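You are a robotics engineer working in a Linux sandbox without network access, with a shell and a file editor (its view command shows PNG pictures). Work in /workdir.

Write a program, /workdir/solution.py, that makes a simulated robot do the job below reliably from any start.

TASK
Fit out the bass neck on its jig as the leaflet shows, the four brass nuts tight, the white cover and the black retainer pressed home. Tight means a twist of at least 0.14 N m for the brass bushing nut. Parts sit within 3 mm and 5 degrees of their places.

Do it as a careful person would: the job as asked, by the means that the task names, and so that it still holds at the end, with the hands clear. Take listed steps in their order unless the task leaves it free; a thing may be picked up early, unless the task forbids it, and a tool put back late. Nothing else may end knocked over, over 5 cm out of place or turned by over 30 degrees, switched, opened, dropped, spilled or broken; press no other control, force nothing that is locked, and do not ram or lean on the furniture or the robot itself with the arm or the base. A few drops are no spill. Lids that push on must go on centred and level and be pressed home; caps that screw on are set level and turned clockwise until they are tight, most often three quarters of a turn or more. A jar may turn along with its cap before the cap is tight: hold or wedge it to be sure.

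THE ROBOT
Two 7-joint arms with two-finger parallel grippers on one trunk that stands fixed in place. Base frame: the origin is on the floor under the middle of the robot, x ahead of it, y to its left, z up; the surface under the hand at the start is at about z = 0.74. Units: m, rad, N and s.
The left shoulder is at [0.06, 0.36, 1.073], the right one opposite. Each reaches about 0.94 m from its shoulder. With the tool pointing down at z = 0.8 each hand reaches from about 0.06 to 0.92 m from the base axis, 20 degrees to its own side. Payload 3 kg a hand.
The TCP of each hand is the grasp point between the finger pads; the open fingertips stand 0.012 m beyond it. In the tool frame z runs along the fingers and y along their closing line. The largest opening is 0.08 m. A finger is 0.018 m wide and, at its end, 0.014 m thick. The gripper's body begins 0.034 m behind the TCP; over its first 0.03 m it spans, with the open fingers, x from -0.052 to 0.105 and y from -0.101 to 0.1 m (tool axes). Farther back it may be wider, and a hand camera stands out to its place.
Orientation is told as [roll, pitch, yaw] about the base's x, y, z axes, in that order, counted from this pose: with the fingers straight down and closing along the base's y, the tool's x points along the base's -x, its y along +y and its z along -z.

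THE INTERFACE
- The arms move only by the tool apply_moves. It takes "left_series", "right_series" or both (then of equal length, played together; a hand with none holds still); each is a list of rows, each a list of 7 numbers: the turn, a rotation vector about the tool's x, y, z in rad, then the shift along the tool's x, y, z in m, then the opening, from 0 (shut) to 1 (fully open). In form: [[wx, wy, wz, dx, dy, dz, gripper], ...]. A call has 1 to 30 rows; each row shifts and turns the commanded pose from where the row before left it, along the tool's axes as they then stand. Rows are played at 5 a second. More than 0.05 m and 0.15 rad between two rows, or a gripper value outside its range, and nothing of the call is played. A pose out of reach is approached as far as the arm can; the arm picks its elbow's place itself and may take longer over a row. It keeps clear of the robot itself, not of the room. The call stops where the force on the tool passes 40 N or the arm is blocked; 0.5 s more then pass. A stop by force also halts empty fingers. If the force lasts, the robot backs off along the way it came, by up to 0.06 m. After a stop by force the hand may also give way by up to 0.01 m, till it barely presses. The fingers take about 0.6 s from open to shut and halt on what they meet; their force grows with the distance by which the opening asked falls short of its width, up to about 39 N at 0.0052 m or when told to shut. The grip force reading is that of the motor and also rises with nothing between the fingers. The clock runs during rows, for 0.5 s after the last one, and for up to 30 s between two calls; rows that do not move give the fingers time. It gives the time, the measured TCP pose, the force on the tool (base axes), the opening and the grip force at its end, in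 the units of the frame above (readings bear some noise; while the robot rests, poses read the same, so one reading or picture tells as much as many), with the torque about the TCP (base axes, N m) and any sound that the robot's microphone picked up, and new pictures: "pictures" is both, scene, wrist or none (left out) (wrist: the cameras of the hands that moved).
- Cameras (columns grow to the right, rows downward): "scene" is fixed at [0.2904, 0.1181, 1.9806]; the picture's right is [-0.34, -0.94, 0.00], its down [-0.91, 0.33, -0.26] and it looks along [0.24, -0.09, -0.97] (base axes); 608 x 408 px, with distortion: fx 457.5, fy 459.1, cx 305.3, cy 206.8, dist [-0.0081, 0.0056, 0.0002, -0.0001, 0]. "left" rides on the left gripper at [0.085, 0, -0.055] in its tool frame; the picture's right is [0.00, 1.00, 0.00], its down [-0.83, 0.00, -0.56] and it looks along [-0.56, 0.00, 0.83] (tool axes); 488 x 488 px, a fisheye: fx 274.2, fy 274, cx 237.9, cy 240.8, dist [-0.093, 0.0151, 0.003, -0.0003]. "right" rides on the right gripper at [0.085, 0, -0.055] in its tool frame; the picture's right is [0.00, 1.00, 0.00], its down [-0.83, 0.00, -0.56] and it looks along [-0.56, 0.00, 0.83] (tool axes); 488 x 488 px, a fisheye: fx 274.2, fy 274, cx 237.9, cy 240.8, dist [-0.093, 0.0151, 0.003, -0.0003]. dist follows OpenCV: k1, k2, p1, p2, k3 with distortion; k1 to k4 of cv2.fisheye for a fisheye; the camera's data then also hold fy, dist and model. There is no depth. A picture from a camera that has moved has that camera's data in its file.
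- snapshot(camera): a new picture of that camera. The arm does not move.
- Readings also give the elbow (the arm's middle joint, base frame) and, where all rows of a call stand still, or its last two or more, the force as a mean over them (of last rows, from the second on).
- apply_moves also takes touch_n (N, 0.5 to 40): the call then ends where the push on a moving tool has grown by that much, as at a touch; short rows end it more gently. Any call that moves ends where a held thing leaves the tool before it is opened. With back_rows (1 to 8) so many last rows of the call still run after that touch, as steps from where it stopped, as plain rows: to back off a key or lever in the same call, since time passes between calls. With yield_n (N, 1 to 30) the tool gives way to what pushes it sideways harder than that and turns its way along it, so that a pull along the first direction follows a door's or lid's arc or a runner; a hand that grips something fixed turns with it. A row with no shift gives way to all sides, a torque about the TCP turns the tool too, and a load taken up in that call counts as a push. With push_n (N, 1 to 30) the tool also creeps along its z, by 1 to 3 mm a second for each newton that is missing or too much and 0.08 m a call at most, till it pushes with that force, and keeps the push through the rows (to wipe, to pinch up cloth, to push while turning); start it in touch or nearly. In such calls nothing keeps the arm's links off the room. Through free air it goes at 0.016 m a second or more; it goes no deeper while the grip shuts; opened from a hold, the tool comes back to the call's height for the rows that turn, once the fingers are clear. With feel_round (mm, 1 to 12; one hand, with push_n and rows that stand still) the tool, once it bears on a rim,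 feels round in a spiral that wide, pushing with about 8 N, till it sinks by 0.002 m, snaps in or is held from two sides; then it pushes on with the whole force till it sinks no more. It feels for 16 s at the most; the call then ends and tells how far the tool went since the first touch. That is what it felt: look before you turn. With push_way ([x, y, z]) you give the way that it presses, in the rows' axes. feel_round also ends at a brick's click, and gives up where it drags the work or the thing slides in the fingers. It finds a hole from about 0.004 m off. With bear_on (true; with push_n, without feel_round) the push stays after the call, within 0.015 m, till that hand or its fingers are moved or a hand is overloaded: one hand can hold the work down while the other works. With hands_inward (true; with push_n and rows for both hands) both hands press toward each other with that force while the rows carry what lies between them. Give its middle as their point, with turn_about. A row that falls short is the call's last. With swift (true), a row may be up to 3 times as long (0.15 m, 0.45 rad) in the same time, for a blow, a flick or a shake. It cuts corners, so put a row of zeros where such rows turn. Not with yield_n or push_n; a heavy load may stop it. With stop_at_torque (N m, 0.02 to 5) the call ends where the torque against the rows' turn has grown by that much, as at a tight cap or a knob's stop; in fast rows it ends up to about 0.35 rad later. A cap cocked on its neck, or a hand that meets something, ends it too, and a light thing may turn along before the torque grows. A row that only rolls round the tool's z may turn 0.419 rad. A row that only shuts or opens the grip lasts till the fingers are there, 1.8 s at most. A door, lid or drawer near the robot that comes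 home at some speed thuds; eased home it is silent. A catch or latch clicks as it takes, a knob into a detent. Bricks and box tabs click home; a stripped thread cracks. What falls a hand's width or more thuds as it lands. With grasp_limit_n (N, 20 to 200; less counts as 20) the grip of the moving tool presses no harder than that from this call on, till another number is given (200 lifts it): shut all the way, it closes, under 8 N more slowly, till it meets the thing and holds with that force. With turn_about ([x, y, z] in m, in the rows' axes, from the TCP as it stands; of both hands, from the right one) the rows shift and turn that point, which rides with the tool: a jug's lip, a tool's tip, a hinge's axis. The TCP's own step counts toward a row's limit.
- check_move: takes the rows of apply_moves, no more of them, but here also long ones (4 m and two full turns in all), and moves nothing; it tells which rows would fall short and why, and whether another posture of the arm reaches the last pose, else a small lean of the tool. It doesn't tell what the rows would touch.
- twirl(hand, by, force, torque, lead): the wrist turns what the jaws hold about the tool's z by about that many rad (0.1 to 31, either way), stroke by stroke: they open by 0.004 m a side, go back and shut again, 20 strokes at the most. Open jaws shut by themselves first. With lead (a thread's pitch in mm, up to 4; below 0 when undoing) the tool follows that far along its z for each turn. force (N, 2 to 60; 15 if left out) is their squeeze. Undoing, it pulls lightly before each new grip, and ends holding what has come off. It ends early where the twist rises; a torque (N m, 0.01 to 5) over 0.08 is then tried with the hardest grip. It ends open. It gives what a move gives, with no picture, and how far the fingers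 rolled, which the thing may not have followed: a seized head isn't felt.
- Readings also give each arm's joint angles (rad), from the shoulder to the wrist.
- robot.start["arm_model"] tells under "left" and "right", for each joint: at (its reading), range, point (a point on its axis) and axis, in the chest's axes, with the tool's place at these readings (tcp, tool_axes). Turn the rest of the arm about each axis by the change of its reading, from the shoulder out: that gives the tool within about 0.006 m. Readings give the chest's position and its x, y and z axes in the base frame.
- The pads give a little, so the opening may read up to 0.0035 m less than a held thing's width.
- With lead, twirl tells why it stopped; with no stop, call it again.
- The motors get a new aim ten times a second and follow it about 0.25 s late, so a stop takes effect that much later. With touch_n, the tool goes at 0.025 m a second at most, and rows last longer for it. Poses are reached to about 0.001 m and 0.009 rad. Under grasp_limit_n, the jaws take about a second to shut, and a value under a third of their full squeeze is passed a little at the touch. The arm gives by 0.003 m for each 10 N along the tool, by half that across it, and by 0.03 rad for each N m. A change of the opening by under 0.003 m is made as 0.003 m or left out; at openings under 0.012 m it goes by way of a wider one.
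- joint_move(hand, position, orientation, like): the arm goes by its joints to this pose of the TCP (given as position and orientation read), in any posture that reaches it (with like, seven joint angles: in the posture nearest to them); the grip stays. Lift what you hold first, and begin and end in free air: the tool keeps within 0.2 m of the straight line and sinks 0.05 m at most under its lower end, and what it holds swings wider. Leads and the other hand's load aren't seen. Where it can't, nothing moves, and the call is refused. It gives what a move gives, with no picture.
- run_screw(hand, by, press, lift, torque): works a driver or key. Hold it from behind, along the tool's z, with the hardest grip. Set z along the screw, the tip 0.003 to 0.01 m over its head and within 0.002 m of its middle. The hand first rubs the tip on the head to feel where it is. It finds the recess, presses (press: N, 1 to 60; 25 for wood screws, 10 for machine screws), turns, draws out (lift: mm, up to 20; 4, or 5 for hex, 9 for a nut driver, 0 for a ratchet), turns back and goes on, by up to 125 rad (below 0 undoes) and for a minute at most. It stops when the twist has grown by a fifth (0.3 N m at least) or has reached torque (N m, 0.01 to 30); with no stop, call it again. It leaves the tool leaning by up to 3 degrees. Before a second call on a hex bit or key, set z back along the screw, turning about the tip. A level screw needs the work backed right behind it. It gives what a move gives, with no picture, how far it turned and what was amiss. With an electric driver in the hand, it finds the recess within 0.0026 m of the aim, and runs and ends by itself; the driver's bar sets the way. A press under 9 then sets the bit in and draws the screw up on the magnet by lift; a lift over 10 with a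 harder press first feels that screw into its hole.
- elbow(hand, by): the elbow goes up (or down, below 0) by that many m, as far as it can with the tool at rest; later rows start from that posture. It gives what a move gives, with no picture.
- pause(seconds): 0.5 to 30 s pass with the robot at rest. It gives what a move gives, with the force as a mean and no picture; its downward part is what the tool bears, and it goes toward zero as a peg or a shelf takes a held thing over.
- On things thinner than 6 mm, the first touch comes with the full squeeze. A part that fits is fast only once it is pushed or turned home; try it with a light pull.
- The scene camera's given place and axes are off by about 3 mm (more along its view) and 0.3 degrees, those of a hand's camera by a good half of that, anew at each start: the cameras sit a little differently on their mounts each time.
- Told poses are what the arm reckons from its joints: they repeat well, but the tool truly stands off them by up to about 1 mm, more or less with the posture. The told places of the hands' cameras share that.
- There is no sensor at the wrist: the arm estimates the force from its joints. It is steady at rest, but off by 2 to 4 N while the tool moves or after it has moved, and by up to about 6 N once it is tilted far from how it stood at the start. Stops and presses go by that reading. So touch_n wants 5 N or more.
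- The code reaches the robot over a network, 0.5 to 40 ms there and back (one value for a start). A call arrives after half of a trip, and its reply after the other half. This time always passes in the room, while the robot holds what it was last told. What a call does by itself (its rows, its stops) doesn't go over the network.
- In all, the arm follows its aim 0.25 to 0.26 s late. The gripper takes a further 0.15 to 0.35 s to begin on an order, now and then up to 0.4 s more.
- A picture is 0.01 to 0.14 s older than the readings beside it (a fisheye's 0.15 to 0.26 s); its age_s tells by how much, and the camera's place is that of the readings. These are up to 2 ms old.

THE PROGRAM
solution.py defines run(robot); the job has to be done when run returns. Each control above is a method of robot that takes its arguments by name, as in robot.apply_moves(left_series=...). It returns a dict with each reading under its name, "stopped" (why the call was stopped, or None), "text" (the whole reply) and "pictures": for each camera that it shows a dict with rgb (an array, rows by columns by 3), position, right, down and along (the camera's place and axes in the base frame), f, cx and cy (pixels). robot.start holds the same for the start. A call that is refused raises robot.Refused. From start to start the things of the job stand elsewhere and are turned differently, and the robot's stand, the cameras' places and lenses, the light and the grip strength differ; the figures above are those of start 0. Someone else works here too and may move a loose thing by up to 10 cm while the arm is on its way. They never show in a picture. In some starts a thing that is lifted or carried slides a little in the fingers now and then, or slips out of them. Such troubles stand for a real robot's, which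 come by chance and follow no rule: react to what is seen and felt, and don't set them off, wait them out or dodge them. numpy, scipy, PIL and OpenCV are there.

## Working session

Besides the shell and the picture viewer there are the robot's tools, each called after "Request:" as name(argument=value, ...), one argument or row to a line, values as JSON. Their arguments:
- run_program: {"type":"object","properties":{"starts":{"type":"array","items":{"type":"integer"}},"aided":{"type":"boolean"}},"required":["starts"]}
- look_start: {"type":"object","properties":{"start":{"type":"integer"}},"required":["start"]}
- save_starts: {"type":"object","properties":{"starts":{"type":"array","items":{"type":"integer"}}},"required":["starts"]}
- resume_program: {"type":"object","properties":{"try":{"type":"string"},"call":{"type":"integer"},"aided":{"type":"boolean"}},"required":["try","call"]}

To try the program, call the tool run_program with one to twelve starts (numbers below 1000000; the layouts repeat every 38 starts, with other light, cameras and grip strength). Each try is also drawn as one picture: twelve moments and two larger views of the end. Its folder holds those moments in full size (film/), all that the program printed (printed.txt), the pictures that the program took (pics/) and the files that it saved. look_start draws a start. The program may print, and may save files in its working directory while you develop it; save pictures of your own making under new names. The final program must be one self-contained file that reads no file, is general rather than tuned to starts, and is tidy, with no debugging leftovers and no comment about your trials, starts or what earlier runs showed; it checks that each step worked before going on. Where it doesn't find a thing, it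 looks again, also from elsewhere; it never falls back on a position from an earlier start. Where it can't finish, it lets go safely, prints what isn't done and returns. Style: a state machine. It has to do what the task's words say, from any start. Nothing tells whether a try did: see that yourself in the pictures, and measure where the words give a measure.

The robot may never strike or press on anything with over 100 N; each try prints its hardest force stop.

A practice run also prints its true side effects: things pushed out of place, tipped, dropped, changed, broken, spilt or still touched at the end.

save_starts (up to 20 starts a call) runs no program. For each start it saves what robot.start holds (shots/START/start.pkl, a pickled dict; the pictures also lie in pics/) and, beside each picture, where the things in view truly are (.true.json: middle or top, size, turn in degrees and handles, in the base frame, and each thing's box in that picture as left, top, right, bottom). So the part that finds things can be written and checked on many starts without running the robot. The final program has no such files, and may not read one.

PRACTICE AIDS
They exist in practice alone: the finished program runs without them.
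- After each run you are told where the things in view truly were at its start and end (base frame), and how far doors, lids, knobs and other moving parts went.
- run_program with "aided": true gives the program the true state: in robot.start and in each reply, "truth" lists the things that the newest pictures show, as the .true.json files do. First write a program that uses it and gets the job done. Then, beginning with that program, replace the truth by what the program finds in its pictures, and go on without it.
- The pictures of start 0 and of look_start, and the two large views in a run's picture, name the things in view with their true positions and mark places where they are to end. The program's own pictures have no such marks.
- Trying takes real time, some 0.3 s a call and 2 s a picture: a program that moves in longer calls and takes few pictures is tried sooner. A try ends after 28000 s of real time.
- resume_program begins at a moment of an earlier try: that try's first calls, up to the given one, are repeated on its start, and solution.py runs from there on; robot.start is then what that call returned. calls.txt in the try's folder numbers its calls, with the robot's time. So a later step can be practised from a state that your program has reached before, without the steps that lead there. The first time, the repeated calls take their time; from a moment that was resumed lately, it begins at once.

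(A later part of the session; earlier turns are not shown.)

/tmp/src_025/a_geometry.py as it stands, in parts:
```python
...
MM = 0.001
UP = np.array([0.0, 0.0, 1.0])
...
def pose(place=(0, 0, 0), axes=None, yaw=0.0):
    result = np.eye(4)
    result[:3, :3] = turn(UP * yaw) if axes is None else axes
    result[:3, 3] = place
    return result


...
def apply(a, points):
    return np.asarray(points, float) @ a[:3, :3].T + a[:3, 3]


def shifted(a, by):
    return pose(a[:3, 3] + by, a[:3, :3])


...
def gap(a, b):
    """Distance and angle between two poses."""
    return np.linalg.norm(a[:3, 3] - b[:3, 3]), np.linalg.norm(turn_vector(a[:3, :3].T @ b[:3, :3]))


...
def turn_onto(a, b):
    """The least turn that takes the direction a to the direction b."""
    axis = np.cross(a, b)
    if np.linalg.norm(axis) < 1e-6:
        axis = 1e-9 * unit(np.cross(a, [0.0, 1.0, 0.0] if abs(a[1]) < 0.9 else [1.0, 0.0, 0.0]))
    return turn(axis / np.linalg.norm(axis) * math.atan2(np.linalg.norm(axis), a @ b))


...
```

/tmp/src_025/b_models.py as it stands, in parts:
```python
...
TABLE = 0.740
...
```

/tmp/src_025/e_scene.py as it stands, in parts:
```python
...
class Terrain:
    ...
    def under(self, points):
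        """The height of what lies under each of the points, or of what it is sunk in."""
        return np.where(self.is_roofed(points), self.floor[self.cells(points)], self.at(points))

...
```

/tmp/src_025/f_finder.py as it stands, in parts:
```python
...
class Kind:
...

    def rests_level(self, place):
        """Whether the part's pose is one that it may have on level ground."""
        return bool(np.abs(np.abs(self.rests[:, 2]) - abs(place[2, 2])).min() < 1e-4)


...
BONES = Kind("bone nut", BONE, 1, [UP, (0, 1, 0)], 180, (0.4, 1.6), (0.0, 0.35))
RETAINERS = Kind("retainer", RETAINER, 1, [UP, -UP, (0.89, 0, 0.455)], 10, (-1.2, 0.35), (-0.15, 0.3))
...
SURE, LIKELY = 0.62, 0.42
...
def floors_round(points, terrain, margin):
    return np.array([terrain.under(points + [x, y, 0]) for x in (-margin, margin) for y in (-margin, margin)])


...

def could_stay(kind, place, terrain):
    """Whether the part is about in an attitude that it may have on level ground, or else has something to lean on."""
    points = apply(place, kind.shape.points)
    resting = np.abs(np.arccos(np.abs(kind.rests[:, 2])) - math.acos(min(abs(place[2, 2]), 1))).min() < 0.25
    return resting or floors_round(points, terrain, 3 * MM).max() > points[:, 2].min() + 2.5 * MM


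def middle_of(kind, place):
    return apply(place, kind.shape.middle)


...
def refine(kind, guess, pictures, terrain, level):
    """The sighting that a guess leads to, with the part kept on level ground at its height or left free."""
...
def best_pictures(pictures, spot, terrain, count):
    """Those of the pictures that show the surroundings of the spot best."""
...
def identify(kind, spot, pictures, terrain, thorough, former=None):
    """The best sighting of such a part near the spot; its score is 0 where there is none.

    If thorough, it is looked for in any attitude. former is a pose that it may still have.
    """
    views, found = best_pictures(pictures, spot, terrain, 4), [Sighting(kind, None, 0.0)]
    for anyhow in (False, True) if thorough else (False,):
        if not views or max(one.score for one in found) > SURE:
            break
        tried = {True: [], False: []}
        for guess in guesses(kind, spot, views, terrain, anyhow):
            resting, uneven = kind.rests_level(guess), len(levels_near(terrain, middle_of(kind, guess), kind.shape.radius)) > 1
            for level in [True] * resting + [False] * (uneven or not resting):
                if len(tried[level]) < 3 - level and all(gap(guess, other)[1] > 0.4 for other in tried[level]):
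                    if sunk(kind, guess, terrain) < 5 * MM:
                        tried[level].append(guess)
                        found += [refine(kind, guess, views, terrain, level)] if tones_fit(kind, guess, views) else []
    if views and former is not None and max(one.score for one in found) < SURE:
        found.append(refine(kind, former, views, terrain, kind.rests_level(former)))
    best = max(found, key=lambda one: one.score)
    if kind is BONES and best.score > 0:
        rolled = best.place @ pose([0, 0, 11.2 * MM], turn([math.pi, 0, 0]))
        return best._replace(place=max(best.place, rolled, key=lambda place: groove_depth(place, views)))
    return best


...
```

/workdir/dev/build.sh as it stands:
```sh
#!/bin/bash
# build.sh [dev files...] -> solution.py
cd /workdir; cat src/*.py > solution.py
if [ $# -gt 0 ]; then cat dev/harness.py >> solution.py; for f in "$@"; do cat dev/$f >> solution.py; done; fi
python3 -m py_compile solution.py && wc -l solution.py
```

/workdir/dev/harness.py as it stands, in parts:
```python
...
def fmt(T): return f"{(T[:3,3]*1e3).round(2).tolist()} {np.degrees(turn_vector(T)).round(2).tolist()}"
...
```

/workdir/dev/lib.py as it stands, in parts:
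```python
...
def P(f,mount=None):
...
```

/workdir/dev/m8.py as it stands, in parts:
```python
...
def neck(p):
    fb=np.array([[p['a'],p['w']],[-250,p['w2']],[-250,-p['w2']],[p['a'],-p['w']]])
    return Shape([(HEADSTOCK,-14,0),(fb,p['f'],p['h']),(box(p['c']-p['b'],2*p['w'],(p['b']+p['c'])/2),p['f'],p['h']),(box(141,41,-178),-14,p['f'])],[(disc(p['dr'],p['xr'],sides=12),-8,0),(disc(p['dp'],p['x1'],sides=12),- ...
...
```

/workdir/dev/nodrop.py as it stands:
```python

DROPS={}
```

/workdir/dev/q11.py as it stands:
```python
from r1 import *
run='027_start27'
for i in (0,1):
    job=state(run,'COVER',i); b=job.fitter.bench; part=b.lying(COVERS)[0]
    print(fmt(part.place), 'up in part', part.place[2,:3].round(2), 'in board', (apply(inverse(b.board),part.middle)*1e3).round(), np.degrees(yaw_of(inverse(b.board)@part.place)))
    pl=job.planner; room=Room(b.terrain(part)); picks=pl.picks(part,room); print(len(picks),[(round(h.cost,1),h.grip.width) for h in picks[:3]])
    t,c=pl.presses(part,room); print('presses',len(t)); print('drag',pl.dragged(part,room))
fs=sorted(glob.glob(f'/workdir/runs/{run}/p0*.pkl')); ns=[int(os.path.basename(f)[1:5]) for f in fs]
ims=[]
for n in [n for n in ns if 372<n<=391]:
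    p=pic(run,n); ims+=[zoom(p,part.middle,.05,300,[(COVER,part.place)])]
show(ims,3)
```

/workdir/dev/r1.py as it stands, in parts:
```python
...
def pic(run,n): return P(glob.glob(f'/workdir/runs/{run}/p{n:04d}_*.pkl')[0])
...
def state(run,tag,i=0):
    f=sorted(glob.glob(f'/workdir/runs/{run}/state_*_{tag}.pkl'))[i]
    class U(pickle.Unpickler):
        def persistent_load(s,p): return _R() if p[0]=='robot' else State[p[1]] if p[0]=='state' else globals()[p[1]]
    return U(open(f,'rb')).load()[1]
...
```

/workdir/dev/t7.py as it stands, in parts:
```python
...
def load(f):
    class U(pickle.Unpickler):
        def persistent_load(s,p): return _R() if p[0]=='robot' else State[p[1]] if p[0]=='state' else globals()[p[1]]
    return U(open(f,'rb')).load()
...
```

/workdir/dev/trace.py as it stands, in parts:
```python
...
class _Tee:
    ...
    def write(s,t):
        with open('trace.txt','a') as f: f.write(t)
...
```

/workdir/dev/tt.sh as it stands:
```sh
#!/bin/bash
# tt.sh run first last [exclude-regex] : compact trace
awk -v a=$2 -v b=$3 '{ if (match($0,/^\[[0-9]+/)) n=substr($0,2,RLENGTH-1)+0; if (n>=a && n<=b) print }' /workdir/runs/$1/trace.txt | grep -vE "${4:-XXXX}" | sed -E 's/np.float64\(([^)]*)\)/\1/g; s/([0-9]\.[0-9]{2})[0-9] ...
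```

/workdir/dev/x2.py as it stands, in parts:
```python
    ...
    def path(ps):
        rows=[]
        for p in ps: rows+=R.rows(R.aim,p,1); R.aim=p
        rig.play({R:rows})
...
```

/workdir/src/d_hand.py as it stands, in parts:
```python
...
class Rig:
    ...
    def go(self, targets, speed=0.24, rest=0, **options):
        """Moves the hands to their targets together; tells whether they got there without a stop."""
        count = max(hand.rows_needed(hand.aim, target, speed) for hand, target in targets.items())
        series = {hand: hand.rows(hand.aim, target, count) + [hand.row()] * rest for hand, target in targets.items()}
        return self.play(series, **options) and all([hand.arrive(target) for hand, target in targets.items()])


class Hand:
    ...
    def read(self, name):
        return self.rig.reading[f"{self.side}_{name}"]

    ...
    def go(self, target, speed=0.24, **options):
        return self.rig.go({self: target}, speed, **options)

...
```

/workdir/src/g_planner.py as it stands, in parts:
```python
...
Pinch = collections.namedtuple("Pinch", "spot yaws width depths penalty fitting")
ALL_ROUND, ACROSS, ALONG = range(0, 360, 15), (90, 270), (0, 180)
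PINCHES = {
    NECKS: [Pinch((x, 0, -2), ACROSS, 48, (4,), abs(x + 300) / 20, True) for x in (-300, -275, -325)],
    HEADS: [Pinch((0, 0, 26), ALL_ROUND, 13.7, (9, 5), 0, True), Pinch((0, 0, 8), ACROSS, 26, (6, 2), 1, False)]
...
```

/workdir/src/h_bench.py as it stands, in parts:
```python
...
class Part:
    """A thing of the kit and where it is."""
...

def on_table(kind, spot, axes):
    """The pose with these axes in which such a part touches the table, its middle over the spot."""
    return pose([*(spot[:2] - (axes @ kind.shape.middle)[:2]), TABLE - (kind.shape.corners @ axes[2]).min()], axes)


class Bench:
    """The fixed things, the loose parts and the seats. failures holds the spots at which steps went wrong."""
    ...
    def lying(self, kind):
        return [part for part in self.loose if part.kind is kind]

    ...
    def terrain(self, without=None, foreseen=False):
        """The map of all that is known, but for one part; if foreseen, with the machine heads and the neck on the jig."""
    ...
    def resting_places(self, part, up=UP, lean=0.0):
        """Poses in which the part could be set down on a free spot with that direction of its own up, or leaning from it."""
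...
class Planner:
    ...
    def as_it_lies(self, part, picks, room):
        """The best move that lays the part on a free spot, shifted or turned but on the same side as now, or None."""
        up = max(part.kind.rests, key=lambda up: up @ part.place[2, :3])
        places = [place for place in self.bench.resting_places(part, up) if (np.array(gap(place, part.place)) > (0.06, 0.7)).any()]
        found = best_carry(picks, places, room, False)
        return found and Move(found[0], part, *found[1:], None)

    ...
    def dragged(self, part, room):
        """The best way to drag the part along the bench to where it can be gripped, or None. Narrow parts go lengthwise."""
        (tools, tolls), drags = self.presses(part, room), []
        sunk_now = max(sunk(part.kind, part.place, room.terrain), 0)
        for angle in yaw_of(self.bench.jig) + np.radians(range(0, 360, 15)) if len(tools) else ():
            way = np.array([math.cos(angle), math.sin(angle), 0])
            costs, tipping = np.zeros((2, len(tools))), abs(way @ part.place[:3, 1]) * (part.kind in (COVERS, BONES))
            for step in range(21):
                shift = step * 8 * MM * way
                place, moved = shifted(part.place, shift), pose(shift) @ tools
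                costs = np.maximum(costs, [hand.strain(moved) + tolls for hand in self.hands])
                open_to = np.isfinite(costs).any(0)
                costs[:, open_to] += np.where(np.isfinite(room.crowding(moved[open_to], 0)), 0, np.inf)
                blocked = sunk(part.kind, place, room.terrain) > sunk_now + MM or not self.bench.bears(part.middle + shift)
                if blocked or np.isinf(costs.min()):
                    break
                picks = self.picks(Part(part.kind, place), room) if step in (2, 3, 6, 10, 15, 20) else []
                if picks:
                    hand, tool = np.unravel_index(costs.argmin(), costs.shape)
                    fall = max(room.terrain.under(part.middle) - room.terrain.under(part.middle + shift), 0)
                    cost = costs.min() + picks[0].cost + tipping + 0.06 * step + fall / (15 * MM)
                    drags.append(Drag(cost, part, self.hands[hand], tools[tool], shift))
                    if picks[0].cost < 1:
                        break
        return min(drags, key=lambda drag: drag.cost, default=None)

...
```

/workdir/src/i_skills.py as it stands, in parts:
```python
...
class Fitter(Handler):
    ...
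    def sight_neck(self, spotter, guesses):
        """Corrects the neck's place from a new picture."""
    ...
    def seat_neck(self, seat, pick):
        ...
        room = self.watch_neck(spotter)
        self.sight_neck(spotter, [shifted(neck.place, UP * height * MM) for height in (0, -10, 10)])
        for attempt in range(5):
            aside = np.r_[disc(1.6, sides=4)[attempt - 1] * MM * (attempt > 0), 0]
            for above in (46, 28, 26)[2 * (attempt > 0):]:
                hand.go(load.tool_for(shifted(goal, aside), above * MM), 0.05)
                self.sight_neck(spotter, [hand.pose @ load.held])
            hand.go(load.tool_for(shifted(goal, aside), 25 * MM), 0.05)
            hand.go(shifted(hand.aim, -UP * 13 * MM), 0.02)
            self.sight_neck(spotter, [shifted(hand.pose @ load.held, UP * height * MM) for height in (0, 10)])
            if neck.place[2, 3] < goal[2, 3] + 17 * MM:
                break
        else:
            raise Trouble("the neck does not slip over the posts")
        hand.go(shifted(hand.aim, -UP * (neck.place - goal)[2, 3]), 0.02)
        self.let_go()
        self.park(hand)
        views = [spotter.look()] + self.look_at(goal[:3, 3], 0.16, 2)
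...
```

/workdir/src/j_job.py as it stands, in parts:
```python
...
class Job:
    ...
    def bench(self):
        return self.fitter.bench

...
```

View /workdir/view/a.png

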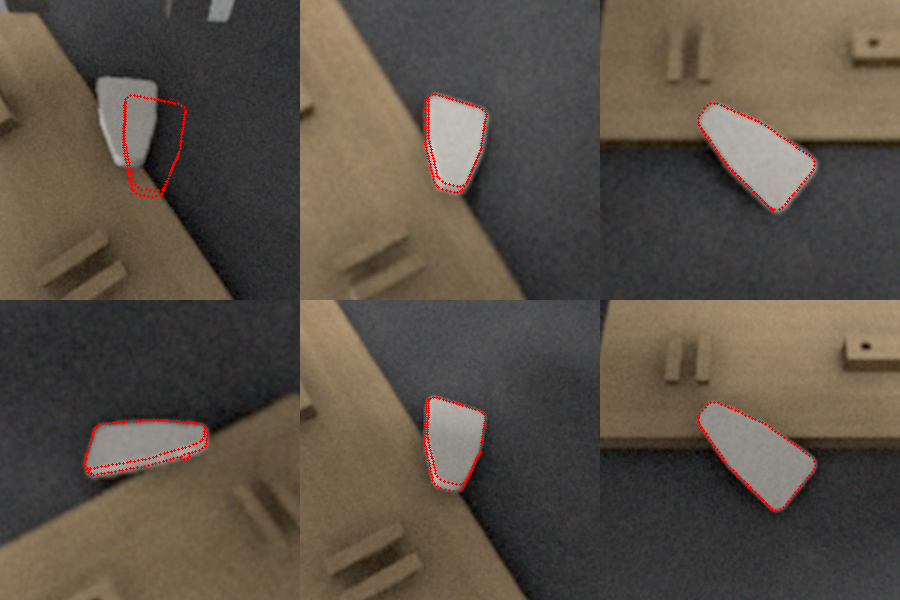

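```bash
cd /workdir && cp -r src /tmp/src_027 && python3 - <<'E'
import re
def sub(f,a,b):
    s=open(f).read(); assert s.count(a)==1,(f,a,s.count(a)); open(f,'w').write(s.replace(a,b))
# neck
sub('src/g_planner.py','''[Pinch((x, 0, -2), ACROSS, 48, (4,), abs(x + 300) / 20, True) for x in (-300, -275, -325)],''',
 '''[Pinch((x - 320, 0, -2), ACROSS, 48.6 - x / 27, (4,), abs(x) / 20, True) for x in (0, 25, -25)],''')
sub('src/i_skills.py','''            hand.go(shifted(hand.aim, -UP * 13 * MM), 0.02)
            self.sight_neck(spotter, [shifted(hand.pose @ load.held, UP * height * MM) for height in (0, 10)])''',
'''            hand.go(shifted(hand.aim, -UP * 17 * MM), 0.02)
            self.sight_neck(spotter, [shifted(hand.pose @ load.held, UP * height * MM) for height in (0, 7, 14)])''')
# settling
sub('src/f_finder.py','''def could_stay(kind, place, terrain):
    """Whether the part is about in an attitude that it may have on level ground, or else has something to lean on."""
    points = apply(place, kind.shape.points)
    resting = np.abs(np.arccos(np.abs(kind.rests[:, 2])) - math.acos(min(abs(place[2, 2]), 1))).min() < 0.25
    return resting or floors_round(points, terrain, 3 * MM).max() > points[:, 2].min() + 2.5 * MM


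def middle_of(kind, place):
    return apply(place, kind.shape.middle)
''','''def is_propped(kind, place, terrain):
    """Whether the part has something to lean on."""
    floors = floors_round(apply(place, kind.shape.points), terrain, 3 * MM)
    return floors.max() > floors.min() + MM


def could_stay(kind, place, terrain):
    """Whether the part is about in an attitude that it may have on level ground, or else has something to lean on."""
    points = apply(place, kind.shape.points)
    resting = np.abs(np.arccos(np.abs(kind.rests[:, 2])) - math.acos(min(abs(place[2, 2]), 1))).min() < 0.25
    return resting or floors_round(points, terrain, 3 * MM).max() > points[:, 2].min() + 2.5 * MM


def middle_of(kind, place):
    return apply(place, kind.shape.middle)


def standing(kind, spot, axes, level=TABLE):
    """The pose with these axes in which such a part touches that level, its middle over the spot."""
    return pose([*(spot[:2] - (axes @ kind.shape.middle)[:2]), level - (kind.shape.corners @ axes[2]).min()], axes)


def settled(kind, place, terrain):
    """The pose into which the part would settle if it has nothing to lean on there."""
    if is_propped(kind, place, terrain):
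        return place
    axes, middle = turn_onto(place[:3, :3] @ kind.nearest_rest(place), UP) @ place[:3, :3], middle_of(kind, place)
    return standing(kind, middle, axes, terrain.under(middle))
''')
sub('src/f_finder.py','''    def rests_level(self, place):''','''    def nearest_rest(self, place):
        return max(self.rests, key=lambda up: up @ place[2, :3])

    def rests_level(self, place):''')
sub('src/f_finder.py','''    best = max(found, key=lambda one: one.score)
    if kind is BONES''','''    best = max(found, key=lambda one: one.score)
    if best.score > 0 and not kind.rests_level(best.place) and not is_propped(kind, best.place, terrain):
        resting = refine(kind, settled(kind, best.place, terrain), views, terrain, True)
        best = resting if resting.score > max(best.score - 0.1, LIKELY) else best
    if kind is BONES''')
sub('src/h_bench.py','''def on_table(kind, spot, axes):
    """The pose with these axes in which such a part touches the table, its middle over the spot."""
    return pose([*(spot[:2] - (axes @ kind.shape.middle)[:2]), TABLE - (kind.shape.corners @ axes[2]).min()], axes)


''','')
s=open('src/h_bench.py').read().replace('on_table(','standing('); open('src/h_bench.py','w').write(s)
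sub('src/h_bench.py','''        up = max(part.kind.rests, key=lambda up: up @ part.place[2, :3])
        places = [place for place in self.bench.resting_places(part, up) if (np.array(gap(place, part.place)) > (0.06, 0.7)).any()]
''','''        places = self.bench.resting_places(part, part.kind.nearest_rest(part.place))
        places = [place for place in places if (np.array(gap(place, part.place)) > (0.06, 0.7)).any()]
''')
sub('src/h_bench.py','''                picks = self.picks(Part(part.kind, place), room) if step in (2, 3, 6, 10, 15, 20) else []
''','''                trial = step in (2, 3, 6, 10, 15, 20)
                picks = self.picks(Part(part.kind, settled(part.kind, place, room.terrain)), room) if trial else []
''')
E
grep -n "def under" -A12 src/e_scene.py; grep -n "def turn_onto" -A10 src/a_geometry.py; grep -rn "on_table" dev/*.py | cut -c1-80 | head; grep -n "hand.go(shifted(hand.aim, -UP \* (neck" -B3 -A3 src/i_skills.py; for r in runs/027_*; do grep -hE " neck " $r/trace.txt | grep -v MOVE | tail -2 | cut -c1-170; done
```

```text
31:    def under(self, points):
32-        """The height of what lies under each of the points, or of what it is sunk in."""
33-        return np.where(self.is_roofed(points), self.floor[self.cells(points)], self.at(points))
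34-
35-    def add(self, shape, place, surfaces=CLUTTER):
36-        for corners, surface in zip(shape.solids, np.broadcast_to(surfaces, len(shape.solids))):
37-            points = apply(place, corners)
38-            rows, columns = self.cells(points)
39-            window = np.s_[rows.min():rows.max() + 1, columns.min():columns.max() + 1]
40-            mask = np.zeros(self.height[window].shape, np.uint8)
41-            cv2.fillConvexPoly(mask, cv2.convexHull(np.c_[columns - columns.min(), rows - rows.min()].astype(np.int32)), 1)
42-            bottom, top, floor, roof = points[:, 2].min(), points[:, 2].max(), self.floor[window], self.roof[window]
43-            standing, raised = (mask > 0) & (bottom < floor + 4 * MM), (mask > 0) & (self.height[window] < top)
79:def turn_onto(a, b):
80-    """The least turn that takes the direction a to the direction b."""
81-    axis = np.cross(a, b)
82-    if np.linalg.norm(axis) < 1e-6:
83-        axis = 1e-9 * unit(np.cross(a, [0.0, 1.0, 0.0] if abs(a[1]) < 0.9 else [1.0, 0.0, 0.0]))
84-    return turn(axis / np.linalg.norm(axis) * math.atan2(np.linalg.norm(axis), a @ b))
85-
86-
87-def pointing(yaw=0.0, pitch=0.0):
88-    """Tool axes with the fingers down, leant by pitch about their closing line and turned by yaw."""
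89-    return turn(UP * yaw) @ turn([0, pitch, 0]) @ FINGERS_DOWN
579-                break
580-        else:
581-            raise Trouble("the neck does not slip over the posts")
582:        hand.go(shifted(hand.aim, -UP * (neck.place - goal)[2, 3]), 0.02)
583-        self.let_go()
584-        self.park(hand)
585-        views = [spotter.look()] + self.look_at(goal[:3, 3], 0.16, 2)
[222 t=461]  neck end [0.02, -0.24, 0.13] [0.14, -0.09, 0.03] s=0.60 n=717 to goal [0.23, -0.2, 0.55] [-0.13, 0.16, 0.1]
The neck is fitted out.
[196 t=386]  neck end [-0.18, 0.06, -6.28] [-0.63, -0.19, -0.03] s=0.61 n=715 to goal [0.78, 0.58, -0.01] [-0.13, 0.17, -0.01]
The neck is fitted out.
[143 t=283]  neck end [0.19, -0.16, -0.14] [-0.14, -0.18, 0.02] s=0.64 n=714 to goal [-0.93, 0.05, 0.37] [-0.0, 0.03, 0.2]
The neck is fitted out.
[158 t=319]  neck end [-0.51, -0.17, -0.14] [0.1, 0.31, -0.1] s=0.63 n=2201 to goal [-0.52, 0.01, -0.14] [0.1, 0.31, -0.1]
The neck is fitted out.
[146 t=301]  neck end [0.09, 0.16, 0.39] [-0.04, -0.08, -0.0] s=0.67 n=703 to goal [0.71, 0.08, -0.19] [0.13, -0.11, 0.21]
The neck is fitted out.
[231 t=417]  neck end [-0.12, 0.07, -0.37] [0.04, 0.19, 0.06] s=0.64 n=2202 to goal [0.18, -0.08, 0.2] [-0.07, 0.13, 0.14]
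The neck is fitted out.
[165 t=325]  neck end [0.15, 0.1, 0.11] [0.0, -0.45, 0.05] s=0.69 n=709 to goal [0.16, -0.0, 0.3] [-0.06, 0.01, 0.18]
The neck is fitted out.
[172 t=357]  neck end [-0.26, -0.07, 0.63] [-0.01, -0.1, -0.04] s=0.70 n=709 to goal [0.02, 0.03, -0.3] [-0.2, -0.4, -0.09]
The neck is fitted out.
```

```bash
cd /workdir && dev/tt.sh 027_start32 126 232 "search|found|anchor|STATE" 200; for s in 5 22; do dev/tt.sh 027_start$s 0 300 | grep " neck " ; done
```

```text
[126] MOVE neck [518 334 752] seat left>left cost 0.9 lean 0,0 w48 p0.0
[130] neck [0.11 -0.07 0.23] [0.24 -0.09 -0.06] s=0.76 n=691 to goal [-132 18.12 -43.46] [-0.08 -0.13 2.62]
[134] grasp w 0.0479 want 0.048 miss [-0.17 0 0.36]
[138] neck [-2.56 -0.5 3.91] [-2.48 0.29 -0.28] s=0.71 n=584 to goal [-3.74 0.12 68.01] [-2.32 0.32 -0.35]
[140] neck [-0.53 -0.45 7.04] [-1.28 -0.35 -0.16] s=0.69 n=646 to goal [-0.8 -0.47 53.82] [-1.43 -0.31 -0.17]
[142] neck [0.11 0.11 2.53] [-0.56 0.22 -0.02] s=0.70 n=685 to goal [-1.26 0.27 31.04] [-0.67 0.03 -0.18]
[144] neck [-0.35 -0.25 1.47] [-0.43 -0.05 -0.03] s=0.70 n=694 to goal [-0.22 0.37 27.31] [-0.42 -0.02 0.02]
[147] neck [-0.17 -0.31 -2.44] [-1.3 -0.11 -0.06] s=0.68 n=717 to goal [-0.51 -0.5 19.68] [-1.26 0.1 -0.03]
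[149] neck [0.41 0.37 1.81] [-0.41 -0.18 0.06] s=0.70 n=692 to goal [0.14 0.81 28.47] [-0.53 -0.18 0.03]
[152] neck [-0.13 -0.12 2.17] [-2.2 -0.12 -0.05] s=0.71 n=721 to goal [0.19 0.23 23.85] [-2.22 -0.12 -0]
[154] neck [0.9 0.53 4.98] [-0.96 0.16 0.21] s=0.71 n=693 to goal [-0.43 1.17 30.6] [-0.77 -0.1 0.18]
[157] neck [0.17 -0.35 -3.14] [-1.32 -0.09 0.02] s=0.69 n=723 to goal [0.22 0.76 19.17] [-1.35 0.04 0.18]
[159] neck [1.08 0.47 -0.25] [0.08 -0.08 0.1] s=0.71 n=673 to goal [-1.56 -0.24 26.21] [-0.12 0.03 -0.11]
[162] neck [-0.27 -0.27 1.8] [-2.12 0.11 -0.01] s=0.71 n=708 to goal [-1.39 0.3 23.9] [-2.13 -0.14 -0.06]
[164] neck [-0.2 0.11 1.79] [-0.3 -0.12 -0.02] s=0.71 n=675 to goal [0.41 -0.39 27.98] [-0.25 -0.24 0.1]
[167] neck [-0.44 -0.44 5.34] [-2.74 -0.38 -0.14] s=0.71 n=726 to goal [1.13 -1.29 25.53] [-2.49 -0.39 0.01]
[167] neck end [-0.44 -0.44 5.34] [-2.74 -0.38 -0.14] s=0.71 n=726 to goal [1.13 -1.29 25.53] [-2.49 -0.39 0.01]
NECK: the neck does not slip over the posts
[184] TRUTH [([518 335 753] -87 0)]
[185] MOVE neck [518 335 754] seat left>left cost 0.9 lean 0,0 w48 p0.0
[189] neck [-0.51 0.12 0.02] [-0.03 -0.24 0.02] s=0.78 n=688 to goal [-131.19 18.73 -43.45] [-0.14 -0.25 2.99]
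[193] grasp w 0.0479 want 0.048 miss [0.33 0 0.23]
[197] neck [-1.78 -0.57 9.83] [-3.61 0.39 -0.04] s=0.72 n=605 to goal [-1.65 -0.08 75.57] [-3.69 0.31 0.01]
[199] neck [0.5 0.09 9.02] [-1.66 -0.29 0.11] s=0.71 n=618 to goal [-0.13 -0.34 54.59] [-1.45 -0.26 0.11]
[201] neck [-0.47 0.21 4.89] [-1.02 0.1 -0.14] s=0.70 n=678 to goal [0.3 0.5 33.88] [-1.15 -0.16 0.14]
[203] neck [-0.04 -0.44 5] [-0.93 0.03 -0.06] s=0.70 n=683 to goal [0.31 0.22 30.49] [-0.88 0.21 0.06]
[206] neck [-0.24 -0.21 -4.2] [-1.05 -0.04 -0.02] s=0.68 n=707 to goal [0.11 0.16 18.5] [-1.12 0.07 0.08]
[208] neck [-0.16 0.39 3.83] [-0.64 -0.09 0.01] s=0.70 n=663 to goal [-1.06 0.01 29.53] [-0.56 -0.02 -0.19]
[211] neck [0.01 -0.43 11.11] [-2.05 0.11 -0.01] s=0.69 n=708 to goal [-0.45 1.22 22.74] [-1.97 0.08 -0.26]
[213] neck [-0.41 0.28 3.88] [-0.69 -0.15 -0.06] s=0.70 n=657 to goal [-1.33 1.38 29.81] [-0.78 -0.35 -0.09]
[216] neck [0.38 -0.07 -1.82] [-1.59 0.04 0.12] s=0.71 n=704 to goal [-1.07 0.44 21] [-1.62 -0.03 0.09]
[218] neck [0.4 0.01 4.24] [-0.84 -0.01 0.02] s=0.71 n=666 to goal [-0.28 -0.43 28.94] [-0.69 -0.03 0.11]
[221] neck [-0.36 0.14 0.82] [-0.11 -0.14 -0.05] s=0.68 n=695 to goal [-0.53 -0.77 13.67] [-0.28 -0 0.1]
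[226] UNWIND left [0.019 -0.597 -0.525 2.63 -0.332 1.072 -0.265]
[231] neck end [-0.12 0.07 -0.37] [0.04 0.19 0.06] s=0.64 n=2202 to goal [0.18 -0.08 0.2] [-0.07 0.13 0.14]
[232] MOVE washer [624 -127 757] seat right>right cost 0.4 lean 0,0 w23 p0.3
[142] MOVE neck [386 313 754] seat left>left cost 0.9 lean 0,0 w48 p0.0
[146] neck [-0.15 0.64 0.42] [-0.33 -0.09 -0.05] s=0.78 n=682 to goal [-194.59 -52.25 -43.76] [-0.26 -0.26 -2.92]
[154] neck [-1.67 -0.84 11.71] [-1.97 0.44 -0.38] s=0.74 n=658 to goal [-2.7 -1.91 65.1] [-1.78 0.51 -0.58]
[156] neck [0.04 0.36 0.34] [-0.16 -0.22 0.02] s=0.74 n=700 to goal [-0.17 -0.78 47.02] [-0.34 -0.11 -0.05]
[158] neck [0.36 -0.06 -0.76] [-0 0.28 0.1] s=0.72 n=704 to goal [-0.6 -0.52 27.15] [-0.06 0.29 -0.01]
[160] neck [-0.02 -0.09 0.12] [0.08 0.29 0.01] s=0.71 n=704 to goal [-0.56 -0.08 24.46] [0.31 0.18 -0.02]
[163] neck [-0.26 -0.07 0.63] [-0.01 -0.1 -0.04] s=0.70 n=709 to goal [0.18 0.13 11.79] [0.13 0.07 -0]
[172] neck end [-0.26 -0.07 0.63] [-0.01 -0.1 -0.04] s=0.70 n=709 to goal [0.02 0.03 -0.3] [-0.2 -0.4 -0.09]
[192] MOVE neck [473 329 753] seat left>left cost 0.9 lean 0,0 w48 p0.0
[196] neck [-0.25 0.55 0.19] [-0.18 -0.25 -0.01] s=0.75 n=658 to goal [-191.35 -37.03 -43.62] [-0.27 -0.16 0.16]
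[204] neck [0.87 0.44 1.26] [0.07 -0.06 0.18] s=0.64 n=640 to goal [1.09 -0.88 56.85] [-0.07 -0.02 0.15]
[206] neck [0.28 0.15 0.29] [-0.01 0.01 -0.06] s=0.65 n=629 to goal [0.17 -0.83 47.24] [-0.07 -0.01 0.1]
[208] neck [-0.11 -0.11 0.23] [-0.19 -0.23 -0.09] s=0.64 n=684 to goal [0.66 -0.14 28.37] [-0.26 -0.24 0.01]
[210] neck [-0.09 0.07 -0.33] [-0.05 0.08 -0.04] s=0.65 n=673 to goal [0.05 -0.54 25.33] [0.09 0.07 -0.04]
[213] neck [0.02 -0.24 0.13] [0.14 -0.09 0.03] s=0.60 n=717 to goal [0.07 -0.17 11.75] [0.24 -0.02 -0.01]
[222] neck end [0.02 -0.24 0.13] [0.14 -0.09 0.03] s=0.60 n=717 to goal [0.23 -0.2 0.55] [-0.13 0.16 0.1]
```

```bash
cd /workdir && python3 - <<'E'
def sub(f,a,b):
    s=open(f).read(); assert s.count(a)==1,(f,a,s.count(a)); open(f,'w').write(s.replace(a,b))
sub('src/i_skills.py','-UP * 17 * MM), 0.02)','-UP * 19 * MM), 0.02)')
sub('src/i_skills.py','for height in (0, 7, 14)])','for height in (0, 8, 16)])')
sub('src/i_skills.py','hand.go(shifted(hand.aim, -UP * (neck.place - goal)[2, 3]), 0.02)','hand.go(shifted(hand.aim, -UP * 6 * MM), 0.02)')
E
cd dev && python3 q11.py && cat > q12.py <<'E'
from r1 import *
run='027_start30'
b=state(run,'RETAINER').fitter.bench; part=b.lying(RETAINERS)[0]; print(fmt(part.place))
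ps=[pic(run,n) for n in (45,47)]
fs=sorted(glob.glob(f'/workdir/runs/{run}/p00*.pkl')); allp=[P(f) for f in fs if int(os.path.basename(f)[1:5])<44 and 'right' in f]
T=b.terrain(part); views=ps+best_pictures(allp,part.middle,T,1)
s=identify(RETAINERS,part.middle,views,T,True,part.place); print(fmt(s.place),s.score)
print(is_propped(RETAINERS,part.place,T), refine(RETAINERS,part.place,views,T,False).score, refine(RETAINERS,settled(RETAINERS,part.place,T),views,T,True).score)
E
python3 q12.py; cd ..; python3 dev/names.py | grep -v "unused local"
```

```text
[617.44, -95.54, 744.07] [-26.47, 0.74, -117.23] up in part [ 0.32 -0.2   0.93] in board [41. 90.  1.] -28.9597808416288
48 [(np.float64(0.6), 0.0216), (np.float64(0.6), 0.0216), (np.float64(0.6), 0.0216)]
presses 523
drag Drag(cost=np.float64(0.6154779582470182), part=<lib.Part object at 0x7f09bbbe82d0>, hand=<lib.Hand object at 0x7f09bbbe8410>, tool=array([[-0.25881905, -0.96592583,  0.        ,  0.61897902],
       [-0.96592583,  0.25881905,  0.        , -0.09477619],
       [ 0.        ,  0.        , -1.        ,  0.77206583],
       [ 0.        ,  0.        ,  0.        ,  1.        ]]), shift=array([0.03402473, 0.03385732, 0.        ]))
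[618.36, -107.14, 744.17] [-32.06, 5.41, -124.93] up in part [ 0.36 -0.26  0.9 ] in board [53. 92.  1.] -37.641351503677534
0 []
presses 526
drag Drag(cost=np.float64(0.9317759425608402), part=<lib.Part object at 0x7f09bb272630>, hand=<lib.Hand object at 0x7f09bbe8b820>, tool=array([[-0.25881905, -0.96592583,  0.        ,  0.6203557 ],
       [-0.96592583,  0.25881905,  0.        , -0.10663147],
       [ 0.        ,  0.        , -1.        ,  0.77288037],
       [ 0.        ,  0.        ,  0.        ,  1.        ]]), shift=array([0.02410244, 0.0415099 , 0.        ]))
[472.85, -177.53, 740.89] [-6.44, -10.84, -16.14]
[470.11, -175.49, 740.01] [-0.0, -0.0, 28.98] 0.48855942853629925
False 0.0 0.49154731788430506
unused globals ['run']
foreign attrs ['CORNER', 'Counter', 'IntEnum', 'Refused', 'SIZE', 'T', '_replace', 'all', 'any', 'append', 'apply_moves', 'argmax', 'argmin', 'as_matrix', 'as_rotvec', 'astype', 'cholesky', 'contextmanager', 'copy', 'cost', 'default_rng', 'depths', 'feel', 'filled', 'firmness', 'fitting', 'force', 'get', 'inv', 'items', 'join', 'joint_move', 'least_squares', 'lower', 'masked_array', 'max', 'mean', 'median', 'min', 'namedtuple', 'norm', 'normal', 'outer', 'pegs', 'penalty', 'pick', 'put', 'ravel', 'release', 'remove', 'replace', 'reshape', 'round', 'score', 'seat', 'shift', 'size', 'solve', 'sort', 'spot', 'start', 'sum', 'support', 'suppress', 'take', 'tolist', 'transpose', 'uniform', 'values', 'x', 'yaws']
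unused defs ['run']
long lines 20
```

```bash
cd /workdir && dev/build.sh trace.py drop.py nodrop.py
```

```text
2706 solution.py
```

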